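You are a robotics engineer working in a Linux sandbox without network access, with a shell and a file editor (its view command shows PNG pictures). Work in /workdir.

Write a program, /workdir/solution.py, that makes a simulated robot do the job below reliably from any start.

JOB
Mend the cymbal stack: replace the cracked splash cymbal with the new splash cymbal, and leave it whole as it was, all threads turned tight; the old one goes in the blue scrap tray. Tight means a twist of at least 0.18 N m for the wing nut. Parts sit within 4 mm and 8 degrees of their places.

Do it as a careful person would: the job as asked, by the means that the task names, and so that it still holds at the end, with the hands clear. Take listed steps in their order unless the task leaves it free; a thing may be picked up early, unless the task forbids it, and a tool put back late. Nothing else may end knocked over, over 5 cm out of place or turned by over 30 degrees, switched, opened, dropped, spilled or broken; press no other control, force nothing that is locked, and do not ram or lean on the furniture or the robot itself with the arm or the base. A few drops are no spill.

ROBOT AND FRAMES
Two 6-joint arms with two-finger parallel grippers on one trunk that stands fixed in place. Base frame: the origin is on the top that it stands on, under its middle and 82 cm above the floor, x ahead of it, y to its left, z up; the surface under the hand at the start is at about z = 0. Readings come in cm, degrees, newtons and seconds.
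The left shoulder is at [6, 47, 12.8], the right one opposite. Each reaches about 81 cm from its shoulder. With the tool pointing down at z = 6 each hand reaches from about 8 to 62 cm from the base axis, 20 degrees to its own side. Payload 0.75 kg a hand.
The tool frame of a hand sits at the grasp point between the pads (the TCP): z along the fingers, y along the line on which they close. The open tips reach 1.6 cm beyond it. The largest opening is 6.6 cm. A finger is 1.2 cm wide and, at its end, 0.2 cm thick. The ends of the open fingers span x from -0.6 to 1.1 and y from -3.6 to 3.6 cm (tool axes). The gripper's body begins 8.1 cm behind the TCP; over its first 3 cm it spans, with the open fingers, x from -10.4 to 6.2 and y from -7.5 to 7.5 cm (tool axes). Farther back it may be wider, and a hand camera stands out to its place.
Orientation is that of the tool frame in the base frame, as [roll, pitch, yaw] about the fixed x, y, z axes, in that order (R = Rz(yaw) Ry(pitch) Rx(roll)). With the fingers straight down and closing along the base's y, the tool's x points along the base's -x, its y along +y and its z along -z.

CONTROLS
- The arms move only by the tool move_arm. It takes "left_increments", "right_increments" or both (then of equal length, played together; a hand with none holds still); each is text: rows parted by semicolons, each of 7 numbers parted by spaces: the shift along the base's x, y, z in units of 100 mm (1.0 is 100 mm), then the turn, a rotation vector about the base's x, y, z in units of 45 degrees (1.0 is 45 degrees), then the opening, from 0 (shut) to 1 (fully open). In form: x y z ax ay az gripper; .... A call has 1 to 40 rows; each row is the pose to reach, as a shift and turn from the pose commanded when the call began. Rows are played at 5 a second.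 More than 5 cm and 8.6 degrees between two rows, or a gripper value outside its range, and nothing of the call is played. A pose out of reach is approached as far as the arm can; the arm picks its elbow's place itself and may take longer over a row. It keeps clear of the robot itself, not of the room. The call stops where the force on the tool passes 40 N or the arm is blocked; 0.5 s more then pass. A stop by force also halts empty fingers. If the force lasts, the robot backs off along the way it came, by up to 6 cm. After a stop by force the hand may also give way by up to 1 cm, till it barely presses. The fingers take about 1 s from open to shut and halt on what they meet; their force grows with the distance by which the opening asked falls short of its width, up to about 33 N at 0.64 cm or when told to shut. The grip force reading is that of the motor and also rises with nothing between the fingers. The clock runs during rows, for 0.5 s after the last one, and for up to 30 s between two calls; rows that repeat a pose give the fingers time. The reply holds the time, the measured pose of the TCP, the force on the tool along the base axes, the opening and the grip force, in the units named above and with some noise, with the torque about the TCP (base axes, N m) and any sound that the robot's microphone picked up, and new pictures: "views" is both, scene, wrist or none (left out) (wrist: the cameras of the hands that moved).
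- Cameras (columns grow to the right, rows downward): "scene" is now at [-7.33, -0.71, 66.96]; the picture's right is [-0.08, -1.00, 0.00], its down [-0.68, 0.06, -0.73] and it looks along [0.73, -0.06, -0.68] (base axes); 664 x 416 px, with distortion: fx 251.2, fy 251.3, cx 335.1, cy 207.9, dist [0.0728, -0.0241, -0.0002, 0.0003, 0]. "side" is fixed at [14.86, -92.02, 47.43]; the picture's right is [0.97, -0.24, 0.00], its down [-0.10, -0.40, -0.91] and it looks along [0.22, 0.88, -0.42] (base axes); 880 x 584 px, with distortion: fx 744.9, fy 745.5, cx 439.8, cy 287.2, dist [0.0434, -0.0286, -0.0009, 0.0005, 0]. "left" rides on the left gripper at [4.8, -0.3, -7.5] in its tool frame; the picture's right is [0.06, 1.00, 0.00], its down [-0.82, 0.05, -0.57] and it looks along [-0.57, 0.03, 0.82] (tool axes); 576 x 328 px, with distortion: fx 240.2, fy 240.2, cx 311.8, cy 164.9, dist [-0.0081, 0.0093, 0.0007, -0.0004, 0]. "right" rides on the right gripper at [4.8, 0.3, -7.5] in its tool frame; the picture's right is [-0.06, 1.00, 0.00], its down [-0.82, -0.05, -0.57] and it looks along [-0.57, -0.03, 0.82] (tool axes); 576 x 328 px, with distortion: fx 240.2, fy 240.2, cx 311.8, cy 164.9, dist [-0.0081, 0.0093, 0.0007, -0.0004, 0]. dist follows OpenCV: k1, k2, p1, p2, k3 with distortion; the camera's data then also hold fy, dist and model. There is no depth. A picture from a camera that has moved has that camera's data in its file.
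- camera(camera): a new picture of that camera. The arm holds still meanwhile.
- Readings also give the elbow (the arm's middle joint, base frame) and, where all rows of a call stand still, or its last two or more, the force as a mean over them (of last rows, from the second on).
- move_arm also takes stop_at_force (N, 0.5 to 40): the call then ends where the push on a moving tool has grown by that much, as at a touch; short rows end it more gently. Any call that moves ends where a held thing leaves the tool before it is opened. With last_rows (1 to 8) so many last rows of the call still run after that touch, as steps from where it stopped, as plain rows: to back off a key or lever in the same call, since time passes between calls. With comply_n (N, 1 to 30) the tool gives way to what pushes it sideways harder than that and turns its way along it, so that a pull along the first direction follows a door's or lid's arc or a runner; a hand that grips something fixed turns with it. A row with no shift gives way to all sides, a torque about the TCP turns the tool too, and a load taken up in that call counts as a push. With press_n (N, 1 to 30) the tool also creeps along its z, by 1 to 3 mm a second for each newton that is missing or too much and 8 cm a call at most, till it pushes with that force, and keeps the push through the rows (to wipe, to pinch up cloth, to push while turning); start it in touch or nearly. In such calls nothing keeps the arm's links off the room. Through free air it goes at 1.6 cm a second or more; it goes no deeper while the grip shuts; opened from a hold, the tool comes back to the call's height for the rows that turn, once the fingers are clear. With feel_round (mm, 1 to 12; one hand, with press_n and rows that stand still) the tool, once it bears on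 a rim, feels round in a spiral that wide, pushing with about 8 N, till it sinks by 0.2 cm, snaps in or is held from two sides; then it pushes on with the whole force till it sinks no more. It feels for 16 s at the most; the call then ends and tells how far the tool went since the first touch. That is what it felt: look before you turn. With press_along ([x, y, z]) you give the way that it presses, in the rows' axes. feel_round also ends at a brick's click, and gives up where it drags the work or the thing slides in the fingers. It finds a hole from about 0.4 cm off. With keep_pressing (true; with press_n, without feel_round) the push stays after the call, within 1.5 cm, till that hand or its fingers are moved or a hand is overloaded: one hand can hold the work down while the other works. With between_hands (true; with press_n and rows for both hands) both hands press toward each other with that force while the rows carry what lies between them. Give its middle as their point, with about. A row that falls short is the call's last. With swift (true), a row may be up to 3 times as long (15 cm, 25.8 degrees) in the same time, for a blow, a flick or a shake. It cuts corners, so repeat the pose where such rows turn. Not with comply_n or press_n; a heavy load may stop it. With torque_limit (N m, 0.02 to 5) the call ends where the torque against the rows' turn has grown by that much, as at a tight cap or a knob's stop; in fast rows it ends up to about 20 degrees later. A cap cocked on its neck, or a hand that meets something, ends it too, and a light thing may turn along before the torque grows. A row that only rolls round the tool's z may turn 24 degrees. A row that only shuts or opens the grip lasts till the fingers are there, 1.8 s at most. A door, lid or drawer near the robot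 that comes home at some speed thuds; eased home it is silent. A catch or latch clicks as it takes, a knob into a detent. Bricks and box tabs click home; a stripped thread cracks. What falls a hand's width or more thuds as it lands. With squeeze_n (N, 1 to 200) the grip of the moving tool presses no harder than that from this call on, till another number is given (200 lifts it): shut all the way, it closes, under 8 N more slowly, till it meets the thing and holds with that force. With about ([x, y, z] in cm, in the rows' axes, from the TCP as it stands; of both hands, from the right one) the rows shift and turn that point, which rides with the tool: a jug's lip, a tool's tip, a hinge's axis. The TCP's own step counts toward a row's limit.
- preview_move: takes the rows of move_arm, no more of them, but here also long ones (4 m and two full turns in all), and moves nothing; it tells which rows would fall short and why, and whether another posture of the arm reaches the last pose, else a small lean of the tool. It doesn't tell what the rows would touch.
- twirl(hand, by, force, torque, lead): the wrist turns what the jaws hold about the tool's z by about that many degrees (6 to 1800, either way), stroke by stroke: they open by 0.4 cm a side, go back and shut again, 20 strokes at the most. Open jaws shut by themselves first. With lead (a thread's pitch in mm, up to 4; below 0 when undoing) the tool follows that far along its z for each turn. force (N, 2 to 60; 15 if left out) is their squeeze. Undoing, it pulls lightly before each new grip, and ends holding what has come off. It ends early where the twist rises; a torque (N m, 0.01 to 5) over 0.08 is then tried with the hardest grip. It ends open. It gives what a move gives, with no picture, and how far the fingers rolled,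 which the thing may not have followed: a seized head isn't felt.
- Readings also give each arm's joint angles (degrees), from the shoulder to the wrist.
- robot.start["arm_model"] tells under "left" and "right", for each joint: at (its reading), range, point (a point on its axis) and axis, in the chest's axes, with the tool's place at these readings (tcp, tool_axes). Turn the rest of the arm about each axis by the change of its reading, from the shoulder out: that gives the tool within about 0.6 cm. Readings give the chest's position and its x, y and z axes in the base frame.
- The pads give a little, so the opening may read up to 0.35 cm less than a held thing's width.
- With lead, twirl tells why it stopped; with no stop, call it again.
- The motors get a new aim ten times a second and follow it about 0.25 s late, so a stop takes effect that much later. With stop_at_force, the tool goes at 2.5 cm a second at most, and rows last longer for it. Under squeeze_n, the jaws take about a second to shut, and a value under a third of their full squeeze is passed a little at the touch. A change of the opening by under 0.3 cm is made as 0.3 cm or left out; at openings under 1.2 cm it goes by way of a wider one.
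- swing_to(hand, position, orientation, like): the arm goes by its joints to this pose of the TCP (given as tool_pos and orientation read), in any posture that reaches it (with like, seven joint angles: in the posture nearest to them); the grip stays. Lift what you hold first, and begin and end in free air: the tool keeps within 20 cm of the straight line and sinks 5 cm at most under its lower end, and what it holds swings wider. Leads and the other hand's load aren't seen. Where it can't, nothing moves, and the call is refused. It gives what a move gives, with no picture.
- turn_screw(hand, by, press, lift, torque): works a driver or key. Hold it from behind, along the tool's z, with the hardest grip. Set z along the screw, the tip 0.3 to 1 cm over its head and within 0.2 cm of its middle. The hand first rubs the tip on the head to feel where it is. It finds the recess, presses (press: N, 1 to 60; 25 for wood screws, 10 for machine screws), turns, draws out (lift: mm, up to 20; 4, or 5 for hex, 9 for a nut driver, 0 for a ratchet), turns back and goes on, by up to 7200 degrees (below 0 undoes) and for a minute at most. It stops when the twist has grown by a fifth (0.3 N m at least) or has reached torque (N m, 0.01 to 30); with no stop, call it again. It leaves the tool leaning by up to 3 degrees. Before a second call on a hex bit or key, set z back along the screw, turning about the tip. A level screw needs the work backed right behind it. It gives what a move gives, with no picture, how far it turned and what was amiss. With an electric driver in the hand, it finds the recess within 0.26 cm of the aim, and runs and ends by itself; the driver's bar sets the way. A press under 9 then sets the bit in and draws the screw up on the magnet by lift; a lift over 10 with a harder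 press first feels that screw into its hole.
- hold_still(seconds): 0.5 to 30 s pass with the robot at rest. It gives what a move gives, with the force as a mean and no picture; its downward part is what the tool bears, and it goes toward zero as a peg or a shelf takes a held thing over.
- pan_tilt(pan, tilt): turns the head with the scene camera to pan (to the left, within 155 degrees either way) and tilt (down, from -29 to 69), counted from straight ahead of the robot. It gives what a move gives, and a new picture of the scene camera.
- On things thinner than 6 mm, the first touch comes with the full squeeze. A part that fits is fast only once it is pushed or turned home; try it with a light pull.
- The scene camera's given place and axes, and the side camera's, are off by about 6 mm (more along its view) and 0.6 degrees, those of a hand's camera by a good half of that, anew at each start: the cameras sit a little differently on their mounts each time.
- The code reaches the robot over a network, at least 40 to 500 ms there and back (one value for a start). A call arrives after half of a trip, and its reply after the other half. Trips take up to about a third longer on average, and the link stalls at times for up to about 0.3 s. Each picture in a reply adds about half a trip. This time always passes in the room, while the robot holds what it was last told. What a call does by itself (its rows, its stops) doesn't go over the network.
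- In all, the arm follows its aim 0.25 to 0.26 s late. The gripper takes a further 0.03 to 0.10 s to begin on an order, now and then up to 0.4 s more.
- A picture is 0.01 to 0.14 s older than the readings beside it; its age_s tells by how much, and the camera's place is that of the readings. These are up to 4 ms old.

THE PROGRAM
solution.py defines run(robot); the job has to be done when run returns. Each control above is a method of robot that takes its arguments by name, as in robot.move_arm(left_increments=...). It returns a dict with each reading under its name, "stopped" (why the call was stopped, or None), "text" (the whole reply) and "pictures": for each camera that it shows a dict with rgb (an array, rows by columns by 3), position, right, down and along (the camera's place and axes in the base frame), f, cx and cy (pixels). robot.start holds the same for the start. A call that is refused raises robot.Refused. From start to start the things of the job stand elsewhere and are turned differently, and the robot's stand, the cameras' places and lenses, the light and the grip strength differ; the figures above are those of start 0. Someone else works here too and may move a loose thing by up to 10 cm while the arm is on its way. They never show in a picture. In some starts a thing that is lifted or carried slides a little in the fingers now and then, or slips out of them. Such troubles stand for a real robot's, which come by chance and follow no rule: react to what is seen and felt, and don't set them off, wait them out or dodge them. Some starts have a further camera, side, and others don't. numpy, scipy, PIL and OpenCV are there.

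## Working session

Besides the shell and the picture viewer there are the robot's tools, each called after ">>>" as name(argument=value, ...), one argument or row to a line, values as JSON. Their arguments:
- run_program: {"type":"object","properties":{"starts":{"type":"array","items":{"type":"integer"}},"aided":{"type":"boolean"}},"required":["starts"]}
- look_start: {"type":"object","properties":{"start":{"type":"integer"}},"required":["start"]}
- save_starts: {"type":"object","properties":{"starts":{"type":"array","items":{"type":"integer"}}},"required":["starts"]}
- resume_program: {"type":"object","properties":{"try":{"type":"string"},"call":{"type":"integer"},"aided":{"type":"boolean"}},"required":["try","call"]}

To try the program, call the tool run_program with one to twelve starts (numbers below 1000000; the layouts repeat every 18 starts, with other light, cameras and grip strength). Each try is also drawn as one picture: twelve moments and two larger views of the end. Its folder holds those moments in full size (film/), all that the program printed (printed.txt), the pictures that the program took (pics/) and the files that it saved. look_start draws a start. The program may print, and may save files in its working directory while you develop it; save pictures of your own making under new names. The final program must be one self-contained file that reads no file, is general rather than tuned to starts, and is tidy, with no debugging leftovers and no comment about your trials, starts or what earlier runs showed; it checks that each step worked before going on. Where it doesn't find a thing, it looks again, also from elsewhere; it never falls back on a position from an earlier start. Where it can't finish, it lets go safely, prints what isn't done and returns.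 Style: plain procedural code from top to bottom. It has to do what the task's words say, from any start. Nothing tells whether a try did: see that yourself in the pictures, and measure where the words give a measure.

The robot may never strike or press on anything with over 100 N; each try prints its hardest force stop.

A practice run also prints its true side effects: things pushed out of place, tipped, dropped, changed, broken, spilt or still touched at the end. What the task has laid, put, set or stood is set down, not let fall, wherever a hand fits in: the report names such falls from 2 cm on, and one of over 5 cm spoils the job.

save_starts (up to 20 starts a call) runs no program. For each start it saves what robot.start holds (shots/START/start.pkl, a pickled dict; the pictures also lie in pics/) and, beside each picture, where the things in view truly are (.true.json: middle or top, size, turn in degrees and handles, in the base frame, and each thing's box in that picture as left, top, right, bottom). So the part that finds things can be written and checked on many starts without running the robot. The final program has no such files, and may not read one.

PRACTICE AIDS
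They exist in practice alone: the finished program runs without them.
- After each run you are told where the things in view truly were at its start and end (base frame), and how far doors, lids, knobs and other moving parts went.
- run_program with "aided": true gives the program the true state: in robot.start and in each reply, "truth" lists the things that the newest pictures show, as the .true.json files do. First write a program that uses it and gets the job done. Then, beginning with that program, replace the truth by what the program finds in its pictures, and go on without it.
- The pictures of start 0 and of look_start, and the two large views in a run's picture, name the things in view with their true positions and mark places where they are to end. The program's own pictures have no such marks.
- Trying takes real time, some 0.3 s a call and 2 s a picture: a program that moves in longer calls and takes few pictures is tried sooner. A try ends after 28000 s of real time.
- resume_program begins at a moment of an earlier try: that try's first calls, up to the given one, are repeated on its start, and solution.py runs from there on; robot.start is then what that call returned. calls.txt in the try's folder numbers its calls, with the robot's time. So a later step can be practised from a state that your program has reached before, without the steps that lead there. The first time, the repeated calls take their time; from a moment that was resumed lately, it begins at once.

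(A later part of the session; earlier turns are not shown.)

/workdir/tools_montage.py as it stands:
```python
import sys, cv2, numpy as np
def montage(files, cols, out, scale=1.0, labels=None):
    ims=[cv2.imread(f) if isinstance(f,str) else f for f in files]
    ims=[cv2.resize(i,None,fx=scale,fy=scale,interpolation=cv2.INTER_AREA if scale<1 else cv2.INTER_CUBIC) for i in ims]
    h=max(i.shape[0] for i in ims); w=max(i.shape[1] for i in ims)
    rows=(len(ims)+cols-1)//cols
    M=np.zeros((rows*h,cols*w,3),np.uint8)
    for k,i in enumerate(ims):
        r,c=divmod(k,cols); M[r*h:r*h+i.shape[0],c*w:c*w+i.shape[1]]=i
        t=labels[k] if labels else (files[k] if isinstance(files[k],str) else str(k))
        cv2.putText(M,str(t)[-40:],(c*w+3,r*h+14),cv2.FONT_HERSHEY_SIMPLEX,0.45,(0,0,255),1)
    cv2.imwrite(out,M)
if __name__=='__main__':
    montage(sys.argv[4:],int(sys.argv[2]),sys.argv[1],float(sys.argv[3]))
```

```bash
cd /workdir && cat src/d_see_parts.py src/e_learn.py src/f_find.py
```

```text
# ------------------------------------------------------------------------------------- the parts

def solid_of(corners):
    return SimpleNamespace(corners=corners, planes=np.unique(ConvexHull(corners).equations.round(4), axis=0))


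def drum(radius, low, high):
    count = 12 + 4 * int(radius * 4)
    return solid_of(np.vstack([ring(np.eye(4), radius, height, count)[:, 0] for height in (low, high)]))


def circles(*sizes):
    return np.vstack([ring(np.eye(4), radius, height, 12 + 4 * int(radius * 4)) for radius, height in sizes])


def cymbal(name, shape, seat):
    rings = ((1, 0, 18), (0.65, 0.3, 12), (0.3, 0.6, 6), (0.01, 1, 1))
    hull = np.vstack([ring(np.eye(4), out * shape.radius, up * shape.height, count)[:, 0] for out, up, count in rings])
    return SimpleNamespace(name=name, seat=seat, hull=hull, is_cymbal=True, entry=shape.height - 0.1, **vars(shape))


def small_part(name, seat, solids, creases, squeeze):
    corners = np.vstack([solid.corners for solid in solids])
    radius, height = np.hypot(corners[:, 0], corners[:, 1]).max(), corners[:, 2].max()
    hull = np.vstack([ring(np.eye(4), radius, z, 6)[:, 0] for z in (0, height)])
    return SimpleNamespace(name=name, seat=seat, hull=hull, is_cymbal=False, entry=0.0, radius=radius, height=height,
                           solids=solids, creases=creases, squeeze=squeeze)


def squashed(part, share):
    """The soft part as it looks when it is pressed to this share of its width."""
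    solids = [solid_of(solid.corners * [1, share, 1]) for solid in part.solids]
    return small_part(part.name, part.seat, solids, part.creases * [1, share, 1], part.squeeze)


def set_up_parts(cell):
    """A part's frame has its origin under its middle and z along its hole; the nut's wings lie along y."""
    wings = [solid_of(np.array(list(product((-0.22, 0.22), (0.85 * side, 2.57 * side), (0.85, 2.7))))) for side in (1, -1)]
    cell.nut = small_part("wing nut", NUT_SEAT, [drum(1.6, 0, 0.35), drum(0.9, 0.35, 2.0)] + wings,
                          circles((0.9, 2.0), (0.42, 2.0), (0.42, 0)), squeeze=200)
    cell.felt = small_part("red felt", FELT_SEAT, [drum(1.7, 0, 2.4)],
                           circles((1.7, 0), (1.7, 2.4), (0.56, 0), (0.56, 2.4)), squeeze=2.5)
    cell.bell = cymbal("bell cymbal", BELL, BELL_RIM)
    cell.cracked = cymbal("cracked splash", SPLASH, SPLASH_RIM)
    cell.new = cymbal("new splash", SPLASH, SPLASH_RIM)
    cell.parts = [cell.nut, cell.bell, cell.felt, cell.cracked, cell.new]


def on_board(cell, x, y, z):
    return cell.board @ pose_of((x, y, z))


def lay_out(cell, board):
    """Puts all things where they belong on a board with this pose."""
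    cell.board = board
    cell.tray = on_board(cell, *TRAY_MIDDLE, 0)
    for part in cell.parts:
        part.pose = on_board(cell, *NEW_PEG, NEW_RIM) if part is cell.new else on_board(cell, 0, 0, part.seat)
        part.last_place = part.pose[:3, 3]


def entry_of(cell, part):
    """Where the rod enters the part, counted from the rod's foot."""
    return carry(inverse(cell.board) @ pose_now(cell, part), UP * part.entry)


def on_rod(cell, part):
    if part.pose is None:
        return False
    x, y, z = entry_of(cell, part)
    return np.hypot(x, y) < 0.7 and 5 < z < ROD_TOP - 0.4


def lean_of(part):
    return angle_between(part.pose[:3, 2], UP)


def in_tray(cell, part):
    if part.pose is None:
        return False
    pose = inverse(cell.tray) @ part.pose
    return np.abs(pose[:2, 3]).max() < 2.2 and pose[2, 3] < TRAY_FLOOR + 0.7 and angle_between(pose[:3, 2], UP) < 5


# ----------------------------------------------------- finding the board, learning the arms' errors

def mat_outline(cell):
    return rectangle(on_board(cell, *MAT_MIDDLE, 0), MAT_SIZE, MAT_TOP - 0.08, 28)


def tray_outline(cell):
    return rectangle(cell.tray, (TRAY_WIDTH, TRAY_WIDTH), TRAY_TOP, 15, 2.0)


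def landmarks(cell, view):
    """The edges of the mat and the rims of the cymbals that rest at known places."""
    mat = mat_outline(cell)
    mat = mat[~behind_disc(view.pose[:3, 3], mat[:, 0], cell.tray @ pose_of(UP * TRAY_TOP), 13.5)]
    rims = [ring(part.pose, part.radius) for part in cell.parts if part.is_cymbal and part.pose is not None]
    return unhidden(cell, view, np.vstack([mat] + rims))


def find_board_in(cell, view):
    """Looks for the stack's two rims on a grid of places, then for the board's turn about them."""
    field = edge_directions(view, 2.0)
    rims = np.vstack([ring(np.eye(4), BELL.radius, BELL_RIM, 30), ring(np.eye(4), SPLASH.radius, SPLASH_RIM, 30)])
    places = np.array(list(product(np.arange(12, 60, 0.7), np.arange(-35, 35, 0.7), [0.0])))
    scores = agreement(field, *pixels_and_normals(view, rims + places[:, None, None]))
    guesses = []
    for _ in range(4):
        place = places[scores.argmax()]
        scores[np.linalg.norm(places - place, axis=1) < 4] = -np.inf
        for yaw in np.arange(-45, 45, 1.0):
            lay_out(cell, pose_of(place, rotation(UP * yaw)))
            guesses.append((agreement(field, *pixels_and_normals(view, landmarks(cell, view))), cell.board))
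    lay_out(cell, max(guesses, key=lambda guess: guess[0])[1])
    fit = fit_outline(view, landmarks(cell, view), spread_of(0.6, 0.6, 0.6, 0.6, 0.6, 1.0), cell.board[:3, 3])
    if fit.share < 0.6 or fit.count < 150:
        return False
    seen = fit.motion @ cell.board
    levelling = turning(np.degrees(cross(seen[:3, 2], UP)), view.pose[:3, 3])
    cell.head_error = shifted(levelling, -UP * (levelling @ seen)[2, 3])
    lay_out(cell, cell.head_error @ seen)
    view.pose = cell.head_error @ view.pose
    return True


def find_board(cell):
    for pan, tilt in ((0, 55), (15, 50), (-15, 50), (0, 42), (0, 65)):
        take_readings(cell, cell.robot.pan_tilt(pan=pan, tilt=tilt))
        cell.head_error = np.eye(4)
        view = look(cell, "scene")
        cell.mast_top = view.pose[:3, 3] - [2, 0, 0]
        if find_board_in(cell, view):
            return view
    raise Unfinished("the cymbal stack was not found")


def camera_slope(arm, angles, pivot):
    """How the camera moves with each of the arm's errors, as a motion about the pivot."""
    back = inverse(true_camera(arm, angles, arm.errors))
    return np.column_stack([change_of(true_camera(arm, angles, arm.errors + 1e-3 * e) @ back, pivot) / 1e-3
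                            for e in np.eye(len(ERROR_SIZE))])


# What a single picture's pose may differ by from the arm's model.
JITTER = spread_of(0.04, 0.04, 0.04, 0.08, 0.08, 0.08)


def refit_errors(arm):
    for _ in range(3):
        information, pull = np.diag(ERROR_SIZE ** -2.0), -arm.errors / ERROR_SIZE ** 2
        for angles, camera, pivot, weight in arm.sightings:
            miss = change_of(camera @ inverse(true_camera(arm, angles, arm.errors)), pivot)
            slope = camera_slope(arm, angles, pivot)
            trust = 1 / (1 + miss @ weight @ miss / 40) if len(arm.sightings) > 3 else 1
            information += trust * slope.T @ weight @ slope
            pull += trust * slope.T @ weight @ miss
        arm.errors, arm.spread = arm.errors + np.linalg.solve(information, pull), np.linalg.inv(information)


def learn_from(cell, arm, view):
    """Fits a hand camera's picture to the landmarks and improves the arm's model with it."""
    pivot = true_tool(arm, view.angles)[:3, 3]
    slope = camera_slope(arm, view.angles, pivot)
    spread = slope @ arm.spread @ slope.T + 16 * JITTER
    for stage in range(2):
        fit = fit_outline(view, landmarks(cell, view), spread * (1, 4)[stage], pivot, search=stage == 0)
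        if fit.share < 0.65 or fit.count < 80:
            view.pose = true_camera(arm, view.angles, arm.errors)
            print("rejected", fit.share, fit.count)  #dev
            return False
        view.pose = inverse(fit.motion) @ view.pose
    weight = np.linalg.inv(np.linalg.inv(fit.information + 1e-3 * np.eye(6)) + JITTER)
    trace("learn", arm.name, miss=change_of(view.pose @ inverse(true_camera(arm, view.angles, arm.errors)), pivot), share=fit.share, count=fit.count)  #dev
    arm.sightings.append((view.angles, view.pose, pivot, weight))
    refit_errors(arm)
    return True


def aimed_at(target, axes, distance, aside=20.0):
    """The tool pose with these axes whose camera sees the target above the fingertips."""
    sight = axes @ [-np.sin(np.radians(aside)), 0, np.cos(np.radians(aside))]
    return pose_of(target - distance * sight - axes @ [4.8, 0, -7.5], axes)


def rest_pose(arm):
    return pose_of((24, 37 * arm.side, 30), tool_axes(0, 90, 0))


def learn_arm(cell, arm):
    """Looks at the cymbals from many postures, like those that the work needs."""
    stack = on_board(cell, 0, 0, 7)[:3, 3]
    outward = azimuth_of(stack - arm.points[0])
    inward = -90 * arm.side
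    beside = on_board(cell, *(NEW_PEG if arm.side > 0 else (0, -8)), 5)[:3, 3]
    stations = [(stack, (outward, 75, 0), 30), (stack, (outward, 85, 100), 22), (stack, (outward, 85, -100), 22),
                (stack, (inward, 55, 90), 24), (stack, (inward, 30, 90 * -arm.side), 28),
                (beside, (inward, 40, 90 * -arm.side), 26), (beside, (inward, 45, 90 * arm.side), 24),
                (stack, (inward, 35, 90 * arm.side), 24), (stack, (outward, 60, 160), 24),
                (stack, (outward + 40 * arm.side, 65, 0), 22)]
    for target, (azimuth, pitch, roll), distance in stations:
        for farther, lean in product((0, 4, 8), (0, -12, 12, -25)):
            pose = aimed_at(target, tool_axes(azimuth, pitch + lean, roll), distance + farther)
            angles = angles_for(arm, pose)
            if angles is not None and clearance(cell, arm, angles) > 3.5:
                travel(cell, arm, pose)
                learn_from(cell, arm, look(cell, arm.name))
                break
    if len(arm.sightings) < 5:
        raise Unfinished(f"the {arm.name} hand's camera does not make out the cymbals")


# ------------------------------------------------------------------------- finding the parts again

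def fit_part(cell, view, part, guesses, spread, pivot=None, shape=None, search=True):
    """The pose near one of these at which the part lies on the picture's edges, and how well it does."""
    fits = []
    for searching, pose in product((False, True) if search else (False,), guesses):
        middle = carry(pose, UP * part.height / 2) if pivot is None else pivot
        for stage in (searching, False):
            outline = unhidden(cell, view, outline_of(view, shape or part, pose), but=part)
            fit = fit_outline(view, outline, spread, middle, stage)
            pose = fit.pose = fit.motion @ pose
        fit.good = fit.share > (0.7 if part.is_cymbal else 0.5) and fit.count > 40
        fit.good &= part is not cell.felt or redness(view, carry(pose, UP * 1.6)) > 0.1
        fits.append(fit)
        if fit.good and fit.share > 0.93:
            break
    fit = max(fits, key=lambda fit: (fit.good, fit.share))
    trace("fit", part.name, carry(inverse(cell.board), fit.pose[:3, 3]), rotation_vector(fit.pose), share=fit.share, n=fit.count, miss=fit.miss)  #dev
    return fit


def redness(view, points):
    red, green, blue = np.moveaxis(sample(cv2.blur(view.shade, (5, 5)), project(view, points)), -1, 0)
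    return (red - 2 * green + blue) / (red + 0.02)


def see_again(cell, view, part, shift=0.4, lean=2.0, guesses=None):
    """Corrects the pose of a resting part from a picture. Tells whether the part is there."""
    spread = spread_of(shift, shift, 0.2, lean, lean, 10 if part is cell.nut else 0.01)
    fit = fit_part(cell, view, part, guesses or [part.pose], spread)
    note(cell, "again", view, part, fit.pose)  #dev
    if fit.good:
        part.pose, part.last_place = fit.pose, fit.pose[:3, 3]
    return fit.good


def see_held(cell, arm):
    """Measures how the part sits in the fingers: a cymbal from the head, the others from the hand."""
    part = arm.held
    view = look(cell, "scene" if part.is_cymbal else arm.name)
    tool = true_tool(arm)
    pivot, pose = carry(tool, UP * 0.6), tool @ part.in_hand
    fits = []
    for wide in (1, 3):
        sizes = (0.3, 0.1, 0.3, 2.0, 2.0, 1.0) if part.is_cymbal else (0.15, 0.03, 0.15, 0.7, 3.0, 1.0)
        spread = spread_of(*np.multiply(sizes, wide), axes=tool[:3, :3])
        shape = squashed(part, 0.92) if part is cell.felt else part
        fits.append(fit_part(cell, view, part, [pose], spread, pivot, shape))
        if fits[-1].share > 0.8:
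            break
    fit = max(fits, key=lambda fit: fit.share)
    if part is cell.felt:
        fits = [fit_part(cell, view, part, [fit.pose], spread, pivot, squashed(part, share), search=False)
                for share in np.arange(0.83, 1.0, 0.02)]
        fit = min(fits, key=lambda fit: fit.miss)
    note(cell, "held", view, part, fit.pose)  #dev
    trace("held change", change_of(inverse(tool) @ fit.pose @ inverse(part.in_hand), part.in_hand[:3, 3]))  #dev
    if fit.good:
        part.in_hand = inverse(tool) @ fit.pose
    return fit.good


def resting_axes(cell, part):
    """The ways in which the part may lie on a flat top, each with the height of its origin."""
    if part is cell.nut:
        return [(rotation(UP * spin), 0.0) for spin in range(0, 180, 15)]
    return [(np.eye(3), 0.0)]


def poses_on_rod(cell, part):
    spins = range(0, 180, 30) if part is cell.nut else [0]
    return [on_board(cell, 0, 0, part.seat + rise) @ turning(UP * spin) for spin in spins for rise in (0, 0.7)]


def search_view(cell, view, part, around, reach):
    """Tries the part's outline at all places near this one and fits it at the likeliest."""
    field = edge_directions(view, 2.0)
    tile = np.array(list(product(np.arange(-3, 3, 0.3), np.arange(-3, 3, 0.3), [0.0])))
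    steps = np.arange(-round(reach / 6), round(reach / 6) + 1) * 6
    guesses = []
    for middle in np.array(list(product(steps + around[0], steps + around[1], [0.0]))):
        places = middle + tile
        places[:, 2] = floor_under(cell, places)
        places = places[in_sight(view, places + UP)]
        if part is cell.felt and len(places):
            places = places[redness(view, places + UP * 1.6) > 0.1]
        for axes, height in resting_axes(cell, part) if len(places) else []:
            outline = outline_of(view, part, pose_of(places.mean(axis=0) + UP * height, axes)) - places.mean(axis=0)
            outline = outline[::1 + len(outline) // 70]
            scores = agreement(field, *pixels_and_normals(view, outline + places[:, None, None])) / len(outline)
            guesses.append((scores.max(), pose_of(places[scores.argmax()] + UP * height, axes)))
    guesses.sort(key=lambda guess: -guess[0])
    trace("guesses", [(round(float(g[0]), 2), carry(inverse(cell.board), g[1][:3, 3]).round(1).tolist()) for g in guesses[:4]])  #dev
    return bool(guesses) and see_again(cell, view, part, 0.25, 1.0, [pose for score, pose in guesses[:4]])


def look_from(cell, arm, target, distance, turns=(0, 30, -30, 60, -60)):
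    """A picture of the target by this hand's camera, or None if the hand cannot get there."""
    outward = azimuth_of(target - arm.points[0])
    for turn, pitch, roll in product(turns, (65, 80, 50, 35), (0, 180)):
        pose = aimed_at(target, tool_axes(outward + turn, pitch, roll), distance, 25)
        angles = angles_for(arm, pose)
        if angles is not None and clearance(cell, arm, angles) > 3:
            travel(cell, arm, pose)
            return look(cell, arm.name)
    return None


def find_part(cell, part):
    """Looks for a part that is not where it was: on the rod, near its last place, then all over."""
    part.pose = None
    free = [arm for arm in cell.arms.values() if not arm.held]
    around = part.last_place * [1, 1, 0] + UP
    for arm in free:
        set_fingers(cell, arm, 1.0)
    stations = [(around, 28, (0, 30, -30)), (around, 30, (50, 70)), (around, 30, (-50, -70))]
    stations += [(on_board(cell, x, y, 1)[:3, 3], 32, (0, 30, -30)) for x in (-14, 4) for y in (0, -22, 22)]
    for target, distance, turns in stations:
        arm = min(free, key=lambda arm: np.linalg.norm(target - arm.points[0]))
        view = look_from(cell, arm, target, distance, turns)
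        if view is None:
            continue
        if np.linalg.norm(carry(inverse(cell.board), around)[:2]) < 3:
            if see_again(cell, view, part, 0.15, 4, poses_on_rod(cell, part)) and on_rod(cell, part):
                return
            part.pose = None
        if search_view(cell, view, part, target, 18):
            return
    raise Unfinished(f"the {part.name} was not found again")


def see_tray(cell):
    """Corrects the tray's pose from the head's picture. Tells how far it had moved, or None."""
    view = look(cell, "scene")
    for shift, turn in ((0.4, 1.5), (4, 10)):
        outline = unhidden(cell, view, tray_outline(cell))
        fit = fit_outline(view, outline, spread_of(shift, shift, 0.05, 0.1, 0.1, turn), cell.tray[:3, 3])
        trace("tray", change_of(fit.motion, cell.tray[:3, 3]), share=fit.share, n=fit.count)  #dev
        if fit.share > 0.65 and fit.count > 20:
            before, cell.tray = cell.tray, fit.motion @ cell.tray
            return np.linalg.norm(cell.tray[:3, 3] - before[:3, 3])
    return None
```

```bash
cd /workdir && cat devtrace.py build.py ov.py; ls runs | tail -30
```

```text
import pickle, copy, numpy as np, cv2
np.set_printoptions(precision=2,suppress=True,linewidth=200)
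__all__=['trace','Logged','truth_of','snap','dump']
STATE={'n':0,'f':None,'t':0,'truth':{},'k':0}
def fmt(v):
    if isinstance(v,np.ndarray): return np.array2string(v.astype(float),precision=2,suppress_small=True,max_line_width=400).replace('\n','')
    if isinstance(v,(float,np.floating)): return f'{v:.2f}'
    return str(v)
def trace(*a,**k):
    if STATE['f'] is None: STATE['f']=open('trace.txt','w')
    print(STATE['n'],f"t{STATE['t']:.0f}",*[fmt(v) for v in a],*[f'{n}={fmt(v)}' for n,v in k.items()],file=STATE['f'],flush=True)
def truth_of(name): return STATE['truth'].get(name)
def dump(tag,obj):
    pickle.dump(obj,open(f"d_{STATE['n']:04d}_{tag}.pkl",'wb'))
def snap(tag,view,pixels=None):
    im=(np.clip(view.shade,0,1)[:,:,::-1]*255).astype(np.uint8); im=cv2.resize(im,None,fx=2,fy=2,interpolation=cv2.INTER_CUBIC)
    if pixels is not None:
        for u,v in np.reshape(pixels,(-1,2)):
            if abs(u)<3000 and abs(v)<3000: cv2.circle(im,(int(round(2*u+.5)),int(round(2*v+.5))),1,(255,0,255),-1)
    STATE['k']+=1; cv2.imwrite(f"s_{STATE['n']:04d}_{STATE['k']}_{tag}.jpg",im)
class Logged:
    def __init__(s,robot):
        s._r=robot; s.start=robot.start; s.Refused=robot.Refused
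        s._f=open('log.pkl','wb'); s._dump('start',{},robot.start)
    def _dump(s,name,kw,r):
        d={k:v for k,v in r.items() if k!='pictures'}
        d['pictures']={c:{a:b for a,b in p.items() if a!='rgb'} for c,p in r.get('pictures',{}).items()}
        STATE['t']=r.get('time_s',STATE['t'])
        if 'left_joint angles' in r: STATE['q']=(r['left_joint angles'],r['right_joint angles'])
        if r.get('pictures'):
            for t in r.get('truth') or []: STATE['truth'][t['name']]=t
        if r.get('stopped'): trace('STOPPED',name,r['stopped'])
        extra=[l for l in r['text'].splitlines() if not l.startswith(('left_','right_','chest','head','time_s','taken','left joints allow','right joints allow'))]
        if extra and not r.get('stopped'): trace('TEXT',name,' | '.join(extra)[:400])
        pickle.dump((STATE['n'],name,kw,d),s._f); s._f.flush()
    def __getattr__(s,name):
        def call(**kw):
            STATE['n']+=1
            r=getattr(s._r,name)(**kw); s._dump(name,kw,r); return r
        return call
__all__+=['checkpoint','restore']
def checkpoint(cell,tag):
    d={k:v for k,v in vars(cell).items() if k not in('robot','reply')}
    if tag=='step':
        return pickle.dump((STATE['n'],d,STATE['q'],STATE.get('S')),open(f"c_{STATE['n']}_{STATE['t']:.1f}.pkl",'wb'))
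    pickle.dump((STATE['n'],d),open(f"c_{tag}.pkl",'wb')); trace('CHECKPOINT',tag)
__all__+=['resumed']
def resumed(cell):
    import glob
    start=cell.robot.start
    if start['time_s']<1: return False
    found=[pickle.load(open(f,'rb')) for f in sorted(glob.glob("/workdir/runs/*/c_[0-9]*_*.pkl"))[::-1] if -.3<start['time_s']-float(f.split('_')[-1][:-4])<3]
    n,d,q,S=min(found,key=lambda c:round(sum(np.abs(c[1]['arms'][h].angles-np.array(a)[[0,1,3,4,5,6]]).sum() for h,a in zip(('left','right'),STATE['q']))))
    STATE['n']=n
    if S is not None: STATE['S']=S
    vars(cell).update(d); cell.reply=start
    return True
def restore(robot,run,tag):
    from types import SimpleNamespace
    n,d=pickle.load(open(f"/workdir/runs/{run}/c_{tag}.pkl",'rb')); STATE['n']=n
    return SimpleNamespace(robot=Logged(robot),reply=robot.start,**d)
__all__+=['note']
NAMES={'wing nut':'wing nut','red felt':'thick felt','bell cymbal':'bell cymbal','cracked splash':'cracked splash cymbal','new splash':'new splash cymbal'}
def note(cell,tag,view,part,pose):
    t=STATE['truth'].get(NAMES[part.name]); st=STATE['truth'].get('cymbal stand')
    if 'S' not in STATE and st: STATE['S']=np.array([*st['centre'][:2],0])
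    if t and 'S' in STATE:
        true=np.array(t['centre'])-STATE['S']
        est=None if pose is None else pose[:3,3]+pose[:3,2]*(part.height/2+.02)-cell.board[:3,3]
        trace('NOTE',tag,part.name,'true',true,'tilt',t.get('tilt'),'yaw',t.get('yaw'),'err',None if est is None else est-true)
    v=dict(vars(view)); v['shade']=(v['shade']*255).round().astype(np.uint8); del v['light']
    STATE['k']+=1
    pickle.dump((v,part.name,pose,t,cell.board),open(f"n_{STATE['n']:04d}_{STATE['k']}_{tag}.pkl",'wb'))
"""build.py job.py [final]: joins src/a..y and the given run part into solution.py"""
import sys, glob, re
parts=[open(f).read() for f in sorted(glob.glob('/workdir/src/[a-y]_*.py'))]+[open(sys.argv[1]).read()]
text=''.join(parts)
if len(sys.argv)>2:
    text=''.join(l for l in text.splitlines(True) if not l.rstrip().endswith('#dev'))
else:
    text=text.replace('import numpy as np\n','import numpy as np\nimport sys; sys.path.insert(0,"/workdir")\nfrom devtrace import *\n',1)
open('/workdir/solution.py' if len(sys.argv)<4 else sys.argv[3],'w').write(text)
import sys,pickle,glob,numpy as np,cv2
sys.path.insert(0,'/workdir')
from tools_montage import montage
import solution as S
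from solution import *
from types import SimpleNamespace
np.set_printoptions(precision=2,suppress=True,linewidth=200)
def cell_of(run,tag):
    f=(glob.glob(f'/workdir/runs/{run}*/c_{tag}.pkl')+glob.glob(f'/workdir/runs/{run}*/c_{tag}_*.pkl'))[0]
    return SimpleNamespace(**pickle.load(open(f,'rb'))[1])
def views(run,tag): return [pickle.load(open(f,'rb')) for f in sorted(glob.glob(f'/workdir/runs/{run}/d_*_{tag}.pkl'))]
def crop(view,centre,radius,pts=(),size=460,gamma=.8,colors=((255,0,255),(0,255,0),(255,255,0),(0,0,255))):
    c=project(view,np.asarray(centre,float)); r=radius*view.focal[0]/carry(inverse(view.pose),centre)[2]
    k=size/(2*r); M=np.array([[k,0,size/2-k*c[0]],[0,k,size/2-k*c[1]]])
    im=cv2.warpAffine((np.clip(view.shade,0,1)**gamma*255).astype(np.uint8)[:,:,::-1].copy(),M,(size,size),flags=cv2.INTER_CUBIC)
    for i,P in enumerate(pts):
        P=np.asarray(P); P=P[:,0] if P.ndim==3 else P
        if len(P)==0: continue
        for u,v in project(view,P)*k+M[:,2]:
            if abs(u)<5000 and abs(v)<5000: cv2.circle(im,(int(round(u)),int(round(v))),1,colors[i%len(colors)],-1)
    return im
def sheet(ims,cols,out='/workdir/v/m.png'):
    h=max(i.shape[0] for i in ims); w=max(i.shape[1] for i in ims)
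    rows=-(-len(ims)//cols); M=np.zeros((rows*h,cols*w,3),np.uint8)
    for i,im in enumerate(ims): M[i//cols*h:i//cols*h+im.shape[0],i%cols*w:i%cols*w+im.shape[1]]=im
    cv2.imwrite(out,M)
def triangulate(vs,pixels):
    A=np.zeros((3,3));b=np.zeros(3)
    for v,p in zip(vs,pixels):
        d=ray_through(v,p); P=np.eye(3)-np.outer(d,d); A+=P; b+=P@v.pose[:3,3]
    return np.linalg.solve(A,b)
def uncrop(view,centre,radius,px,size=460):
    c=project(view,np.asarray(centre,float)); r=radius*view.focal[0]/carry(inverse(view.pose),centre)[2]
    return c+(np.asarray(px,float)%size-size/2)*2*r/size
def load(run):
    f=open(f'/workdir/runs/{run}/log.pkl','rb'); L=[]
    while True:
        try: L.append(pickle.load(f))
        except EOFError: return L
def noted(f):
    v,name,pose,t,board=pickle.load(open(f,'rb')); v=SimpleNamespace(**v); v.shade=v.shade.astype(np.float32)/255; v.light=v.shade**2.2
    return v,name,pose,t,board
def show_notes(files,cols=4,size=340,whole=False):
    c=SimpleNamespace(); set_up_parts(c); ims=[]
    for f in files:
        v,name,pose,t,board=noted(f); part=next(p for p in c.parts if p.name==name)
        if pose is None or whole:
            im=(np.clip(v.shade,0,1)**.8*255).astype(np.uint8)[:,:,::-1].copy()
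            if pose is not None:
                for u,w in project(v,outline_of(v,part,pose)[:,0]): cv2.circle(im,(int(u),int(w)),1,(255,0,255),-1)
            im=cv2.resize(im,(size,size*im.shape[0]//im.shape[1]),interpolation=cv2.INTER_AREA)
        else: im=crop(v,carry(pose,UP*part.height/2),part.radius*1.45,[outline_of(v,part,pose)],size)
        cv2.putText(im,'/'.join(f.split('/')[-2:])[4:-4],(3,12),0,.42,(255,255,255),1); ims.append(im)
    sheet(ims,cols)
013_start4
014_start4
015_start4
016_start4
017_start4
018_start4
019_start4
020_start4
021_start4
022_start4
023_start4
024_start4
025_start4
026_start4
027_start4
028_start4
029_start4
030_start4
031_start4
032_start4
033_start4
034_start4
035_start4
036_start4
037_start0
037_start4
038_start0
039_start0
040_start0
041_start0
```

```bash
cd /workdir && ls runs/037_start0 | grep -v "^[cn]_" ; cat runs/037_start0/printed.txt; ./tr 037_start0 " do | done | end |:0\." 400 | tail -30; echo; ./tr 041 " do | done | end |:0\.|turn" 400 | tail -30
```

```text
calls.txt
film
film.png
log.pkl
pics
printed.txt
solution.py
trace.txt
Trying again: the bell cymbal did not go over the rod.
Trying again: the wing nut is not where it was.
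Done.
341 t799 do -40.00 [38.3, -9.9, 13.1] [11.7, 14.5] [38.2, -10.0, 10.0] [9.1, 11.0] -153.00 [6.1, 8.4]
382 t885 do -130.00 [38.3, -10.0, 12.6] [11.2, 14.0] [38.2, -10.0, 10.0] [9.1, 11.0] -153.00 [6.1, 8.4]
389 t897 do 51.00 [38.3, -9.9, 12.5] [11.1, 13.9] [38.2, -10.0, 10.0] [9.1, 11.0] -153.00 [6.1, 8.4]
407 t923 -82:0.06 -71:0.06 -62:0.07 -51:0.01 -41:0.06 -31:0.03 -21:0.04 -12:0.05 -2:0.06 9:0.04 19:0.05 29:0.01 39:0.10 48:0.06 58:0.05 68:0.06 79:0.04 89:0.07
408 t923 done -129.00 [38.3, -9.9, 12.5] [11.1, 13.9] [38.2, -10.0, 10.0] [9.1, 11.0] -153.00 [6.1, 8.4]
413 t930 do -129.00 [38.4, -9.9, 12.5] [11.1, 13.9] [38.2, -10.0, 10.0] [9.1, 11.0] -153.00 [6.1, 8.4]
432 t957 -82:0.08 -72:0.05 -62:0.05 -52:0.08 -42:0.02 -32:0.06 -22:0.08 -12:0.09 -2:0.03 8:0.07 18:0.05 28:0.06 38:0.09 48:0.07 58:0.06 68:0.09 78:-0.01 88:0.05 98:0.00
433 t957 done 42.00 [38.4, -9.9, 12.4] [11.0, 13.8] [38.3, -10.0, 10.0] [9.1, 11.0] -153.00 [6.1, 8.4]
438 t964 do 42.00 [38.4, -9.9, 12.4] [11.0, 13.8] [38.3, -10.0, 10.0] [9.1, 11.0] -153.00 [6.1, 8.4]
456 t990 -72:0.05 -62:0.07 -52:0.03 -42:0.05 -32:0.06 -23:0.04 -13:0.08 -2:0.05 8:0.05 17:0.04 27:0.08 38:0.05 48:0.06 58:0.05 67:0.07 78:0.06 88:0.04 98:0.05
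457 t990 done -138.00 [38.4, -9.9, 12.4] [11.0, 13.8] [38.3, -10.0, 10.0] [9.0, 11.0] -153.00 [6.0, 8.4]
462 t997 do -138.00 [38.4, -9.9, 12.4] [11.0, 13.8] [38.3, -10.0, 10.0] [9.1, 11.0] -153.00 [6.1, 8.4]
481 t1024 -72:0.06 -63:0.05 -53:0.05 -43:0.03 -33:0.07 -23:0.05 -13:0.09 -3:0.08 7:0.12 17:0.06 27:0.08 36:0.28 38:0.24 41:0.08 44:0.02 48:0.06 53:0.05 58:0.24 58:0.51
482 t1024 done 82.00 [38.4, -9.9, 12.3] [10.9, 13.7] [38.3, -10.0, 10.0] [9.0, 10.9] -154.00 [6.0, 8.3]
487 t1030 end 79.00 [38.4, -9.9, 12.3] [10.9, 13.7] [38.3, -10.0, 10.0] [9.0, 10.9] -154.00 [6.0, 8.3]

280 t650 do -46.00 [38.3, -10.0, 13.1] [11.7, 14.5] [38.4, -9.9, 10.0] [9.1, 11.0] -43.00 [4.2, 6.5]
281 t652 turn 85.68 11.72 [-0.07  0.01 13.98] 5.07 [-0.14, 0.13, 0.02] None
286 t663 turn 180.20 11.65 [-0.05 -0.02 13.85] 5.07 [-0.39, 0.4, 0.05] None
291 t673 turn 179.90 11.59 [-0.05  0.01 13.92] 5.07 [-0.58, 0.38, 0.04] None
295 t682 turn 180.10 11.53 [-0.09  0.05 13.83] 5.07 [-0.39, 0.43, 0.04] None
299 t691 turn 179.90 11.47 [-0.11  0.09 13.82] 5.07 [-0.24, 0.45, 0.06] None
304 t702 turn 179.90 11.40 [-0.01 -0.02 13.77] 5.07 [-0.23, 0.18, 0.08] None
308 t711 turn 180.10 11.34 [-0.01 -0.01 13.77] 5.07 [-0.22, 0.12, 0.02] None
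312 t720 turn 179.60 11.28 [-0.01 -0.02 13.71] 5.07 [-0.27, 0.04, 0.09] None
317 t730 turn 180.40 11.22 [-0.02 -0.   13.55] 5.07 [-0.26, 0.3, 0.03] None
322 t738 do -131.00 [38.3, -10.0, 12.6] [11.2, 14.0] [38.4, -9.9, 10.0] [9.1, 11.0] -43.00 [4.2, 6.5]
323 t741 turn 180.49 11.15 [-0.07  0.04 13.37] 5.07 [-0.46, 0.43, 0.01] None
327 t747 do 49.00 [38.3, -10.0, 12.5] [11.1, 13.9] [38.4, -9.8, 10.0] [9.1, 11.0] -43.00 [4.2, 6.5]
345 t773 -81:0.04 -71:0.05 -61:0.08 -51:0.03 -41:0.09 -31:0.06 -21:0.04 -11:0.08 -1:0.08 9:0.03 19:0.04 29:0.03 39:0.04 49:0.06 59:0.05 69:0.05 79:0.07 89:0.03
346 t773 done -131.00 [38.3, -10.0, 12.5] [11.1, 13.9] [38.4, -9.9, 10.0] [9.1, 11.0] -43.00 [4.2, 6.5]
347 t775 turn -0.08 11.15 [-0.07  0.03 13.3 ] 5.07 [-0.24, 0.26, 0.01] None
351 t780 do -131.00 [38.4, -10.0, 12.5] [11.1, 13.9] [38.4, -9.9, 10.0] [9.1, 11.0] -43.00 [4.2, 6.5]
369 t806 -81:0.06 -71:0.02 -61:0.04 -51:0.06 -41:0.08 -31:0.06 -21:0.07 -11:0.10 -1:0.02 9:0.09 19:0.05 29:0.01 39:0.05 49:0.07 59:0.12 69:0.08 79:0.07 89:0.07
370 t806 done 50.00 [38.3, -10.0, 12.4] [11.0, 13.8] [38.4, -9.9, 10.0] [9.1, 11.0] -43.00 [4.2, 6.5]
371 t807 turn -0.02 11.15 [ 0.01 -0.03 13.38] 5.07 [-0.37, 0.25, 0.05] None
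375 t813 do 50.00 [38.3, -10.0, 12.4] [11.0, 13.8] [38.4, -9.9, 10.0] [9.1, 11.0] -43.00 [4.2, 6.5]
393 t839 -82:0.01 -71:0.03 -61:0.05 -51:0.05 -41:0.05 -31:0.03 -21:0.06 -11:0.07 -1:0.08 9:0.11 18:0.03 29:0.06 39:0.07 49:0.03 59:0.07 68:0.07 79:0.04 89:0.04
394 t839 done -130.00 [38.3, -10.0, 12.4] [11.0, 13.8] [38.4, -9.9, 10.0] [9.1, 11.0] -44.00 [4.2, 6.5]
395 t840 turn -0.06 11.15 [-0.03 -0.03 13.44] 5.07 [-0.52, 0.42, 0.05] None
400 t847 do -130.00 [38.3, -10.0, 12.4] [11.0, 13.8] [38.4, -9.9, 10.0] [9.1, 11.0] -44.00 [4.2, 6.5]
418 t873 -82:0.04 -72:0.03 -62:0.04 -52:0.08 -42:0.06 -32:0.05 -22:0.03 -12:0.06 -2:0.08 8:0.05 18:0.05 28:0.04 38:0.04 48:0.07 58:0.05 68:0.04 77:0.18 77:0.52
419 t873 done 62.00 [38.4, -9.9, 12.3] [10.9, 13.7] [38.5, -9.9, 10.0] [9.0, 10.9] -44.00 [4.2, 6.5]
420 t874 turn -0.00 11.15 [-0.09  0.06 13.39] 5.07 [0.01, -0.12, 0.56] None
424 t879 end 62.00 [38.4, -9.9, 12.4] [11.0, 13.8] [38.5, -9.9, 10.0] [9.1, 11.0] -44.00 [4.2, 6.5]
```

```bash
cd /workdir && for r in 029 030 036 032; do echo == $r; ./tr $r " do | done | end |:0\.|:-0\." 600 | tail -14; done; python -c "
import json,glob
f=sorted(glob.glob('shots/0/pics/*scene*.true.json')+glob.glob('shots/0/*scene*.true.json'))[0]
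print(open(f).read()[:3000])"
```

```text
== 029
== 030
220 t414 do -117.00 12.80 [11.4, 14.2] [9.1, 11.0]
226 t424 do 63.00 12.80 [11.3, 14.2] [9.1, 11.0]
232 t435 do -118.00 12.70 [11.3, 14.1] [9.1, 11.0]
237 t445 do 63.00 12.60 [11.2, 14.0] [9.1, 11.0]
243 t455 do -117.00 12.60 [11.2, 14.0] [9.1, 11.0]
261 t480 -81:0.05 -71:0.07 -61:0.07 -51:0.08 -41:0.04 -31:0.06 -21:0.09 -11:0.07 -1:0.07 9:0.07 19:0.08 29:0.05 39:0.04 49:0.03 59:0.08 69:0.10 79:0.09 89:0.09
262 t480 done 63.00 12.50 [11.1, 13.9] [9.1, 11.0]
269 t490 do 63.00 12.50 [11.1, 13.9] [9.1, 11.0]
287 t515 -81:0.03 -72:-0.01 -62:0.04 -52:0.05 -42:0.03 -32:0.09 -22:0.04 -12:0.03 -2:0.07 8:0.05 18:0.11 28:0.04 38:0.06 48:0.06 59:0.09 68:0.03 78:0.09 89:0.03
288 t515 done -116.00 12.40 [11.0, 13.8] [9.1, 11.0]
293 t522 do -116.00 12.40 [11.0, 13.8] [9.1, 11.0]
318 t557 -82:0.04 -72:0.05 -62:0.03 -52:0.05 -42:0.03 -32:0.03 -22:0.06 -12:0.07 -2:0.03 8:0.07 18:0.06 28:0.06 38:0.08 48:0.12 58:0.13 68:0.20 69:0.27 71:0.29 73:0.31 75:0.37 76:0.42 78:0.48 79:0.54 81:0.55 83:0.66
319 t557 done 70.00 12.40 [11.0, 13.8] [9.1, 11.0]
324 t562 end 70.00 12.40 [11.0, 13.8] [9.1, 11.0]
== 036
290 t581 do 63.00 [28.3, 0.0, 12.6] [11.2, 14.0] [28.2, 0.0, 10.0] [9.1, 11.0] 7.00 [4.2, 6.5]
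296 t592 do -117.00 [28.3, 0.0, 12.6] [11.2, 14.0] [28.2, 0.0, 10.0] [9.1, 11.0] 6.00 [4.2, 6.5]
314 t617 -81:0.05 -71:0.07 -61:-0.01 -51:0.07 -41:0.07 -31:0.06 -21:0.02 -11:0.05 -1:0.04 9:0.08 19:0.10 29:0.05 39:0.02 49:0.04 59:0.09 69:0.05 79:0.04 89:0.04
315 t617 done 63.00 [28.3, 0.0, 12.5] [11.1, 13.9] [28.2, 0.0, 10.0] [9.1, 11.0] 6.00 [4.2, 6.5]
320 t624 do 63.00 [28.3, 0.0, 12.5] [11.1, 13.9] [28.2, 0.0, 10.0] [9.1, 11.0] 6.00 [4.2, 6.5]
338 t649 -81:0.05 -71:0.07 -61:0.07 -51:0.03 -41:0.04 -31:0.08 -21:0.06 -11:0.06 -1:0.07 9:0.08 19:0.09 29:0.07 39:0.05 49:0.10 59:0.03 69:0.06 79:0.07 89:0.09
339 t649 done -116.00 [28.3, 0.0, 12.5] [11.0, 13.9] [28.2, 0.0, 10.0] [9.1, 11.0] 6.00 [4.2, 6.5]
344 t656 do -116.00 [28.3, 0.0, 12.5] [11.1, 13.9] [28.2, 0.0, 10.0] [9.1, 11.0] 6.00 [4.2, 6.5]
362 t681 -81:0.05 -72:0.03 -61:0.04 -51:0.07 -41:0.05 -32:0.09 -22:0.04 -11:0.06 -2:0.09 8:0.06 19:0.08 29:0.06 39:0.08 49:0.06 59:0.05 69:0.07 78:0.10 88:0.13
363 t681 done 64.00 [28.3, 0.0, 12.4] [11.0, 13.8] [28.2, 0.0, 10.0] [9.1, 11.0] 6.00 [4.2, 6.5]
368 t688 do 64.00 [28.3, 0.0, 12.4] [11.0, 13.8] [28.2, 0.0, 10.0] [9.1, 11.0] 6.00 [4.2, 6.5]
377 t701 -83:0.15 -74:0.31 -72:0.32 -71:0.37 -66:0.04 -64:0.20 -62:0.10 -60:0.21 -59:0.54
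378 t701 done 32.00 [28.3, 0.0, 12.4] [11.0, 13.8] [28.2, 0.0, 10.0] [9.1, 11.0] 6.00 [4.2, 6.5]
383 t707 end 31.00 [28.3, 0.0, 12.4] [11.0, 13.8] [28.2, 0.0, 10.0] [9.1, 11.0] 6.00 [4.2, 6.5]
== 032
547 t1123 done 62.00 [28.3, 0.0, 12.5] [11.1, 13.9] [28.5, 0.0, 10.0] [9.1, 11.0] -101.00 [6.1, 8.4]
552 t1129 do 62.00 [28.3, 0.0, 12.5] [11.1, 13.9] [28.5, 0.0, 10.0] [9.1, 11.0] -101.00 [6.1, 8.4]
570 t1155 -81:0.04 -71:0.08 -61:0.08 -51:0.03 -41:0.03 -31:0.08 -21:0.07 -11:0.04 -1:0.04 9:0.08 19:0.03 29:0.08 39:0.05 49:0.07 59:0.13 69:0.06 79:0.04 89:0.04
571 t1155 done -118.00 [28.3, 0.0, 12.5] [11.1, 13.9] [28.5, 0.0, 10.0] [9.1, 11.0] -101.00 [6.1, 8.4]
579 t1165 do -118.00 [28.3, 0.0, 12.5] [11.1, 13.9] [28.5, 0.0, 10.0] [9.1, 11.0] -101.00 [6.1, 8.4]
597 t1191 -82:0.07 -71:0.07 -62:0.04 -52:0.08 -41:0.06 -32:0.04 -22:0.08 -12:0.09 -1:0.07 9:0.04 19:0.04 29:0.06 38:0.09 49:0.07 59:0.09 68:0.05 78:0.05 89:0.08
598 t1191 done 63.00 [28.4, 0.0, 12.4] [11.0, 13.8] [28.5, 0.0, 10.0] [9.1, 11.0] -101.00 [6.1, 8.4]
603 t1197 do 63.00 [28.4, 0.0, 12.4] [11.0, 13.8] [28.5, 0.0, 10.0] [9.1, 11.0] -101.00 [6.1, 8.4]
622 t1224 -82:0.04 -72:0.05 -62:0.05 -52:0.07 -42:0.04 -32:0.07 -22:0.04 -12:0.05 -2:0.03 8:0.08 18:0.03 28:0.02 38:0.12 48:0.03 58:0.08 68:0.08 78:0.06 88:0.05 98:0.07
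623 t1224 done -127.00 [28.4, 0.0, 12.3] [10.9, 13.7] [28.5, 0.0, 10.0] [9.0, 10.9] -102.00 [6.0, 8.3]
628 t1230 do -127.00 [28.4, 0.0, 12.3] [10.9, 13.7] [28.5, 0.0, 10.0] [9.0, 10.9] -102.00 [6.0, 8.3]
639 t1246 -72:0.00 -62:0.09 -52:0.01 -43:0.10 -33:0.02 -24:0.36 -22:0.37 -21:0.39 -19:0.42 -17:0.44 -15:0.50
640 t1246 done 167.00 [28.4, 0.0, 12.3] [10.9, 13.7] [28.5, 0.0, 10.0] [9.0, 10.9] -103.00 [6.0, 8.3]
645 t1252 end 166.00 [28.3, 0.0, 12.3] [10.9, 13.7] [28.5, 0.0, 10.0] [9.0, 10.9] -103.00 [6.0, 8.3]
{"time_s": 0.0, "things": [{"name": "new splash cymbal", "centre": [39.3, 16.0, 5.4], "size": [20.0, 20.0, 2.3], "yaw": -90.0, "tilt": 0, "foot_top_z": [4.2, 6.5], "box": [231, 234, 301, 290]}, {"name": "bell cymbal", "centre": [38.3, -10.0, 10.0], "size": [14.0, 14.0, 1.9], "yaw": -90.0, "tilt": 0, "foot_top_z": [9.1, 11.0], "box": [330, 228, 378, 266]}, {"name": "wing nut", "centre": [38.3, -10.0, 12.4], "size": [5.2, 3.2, 2.8], "yaw": -90.0, "tilt": 0, "foot_top_z": [11.0, 13.8], "box": [345, 234, 363, 246]}, {"name": "cracked splash cymbal", "centre": [38.3, -10.0, 7.2], "size": [20.0, 20.0, 2.3], "yaw": -90.0, "tilt": 0, "foot_top_z": [6.1, 8.4], "box": [320, 228, 387, 282]}, {"name": "scrap", "top": [35.8, -35.0, 1.2], "size": [22.9, 22.9], "yaw": -90.0}, {"name": "blue scrap tray", "centre": [35.8, -35.0, 2.2], "size": [23.5, 23.5, 2.8], "yaw": -90.0, "tilt": 0, "foot_top_z": [0.8, 3.6], "box": [388, 228, 495, 303]}, {"name": "cymbal stand", "centre": [38.3, -10.0, 6.9], "size": [13.2, 13.2, 12.2], "yaw": -90.0, "tilt": 0, "foot_top_z": [0.8, 13.0]}, {"name": "cymbal board", "centre": [35.8, -10.5, 3.8], "size": [74.0, 28.0, 7.5], "yaw": -90.0, "tilt": 0, "foot_top_z": [0.0, 7.5], "box": [219, 233, 499, 330]}, {"name": "cymbal leaflet", "centre": [61.7, -15.8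, 13.3], "size": [42.0, 19.3, 26.5], "yaw": -88.0, "tilt": 0, "foot_top_z": [0.0, 26.5], "box": [302, 139, 423, 235]}]}
```

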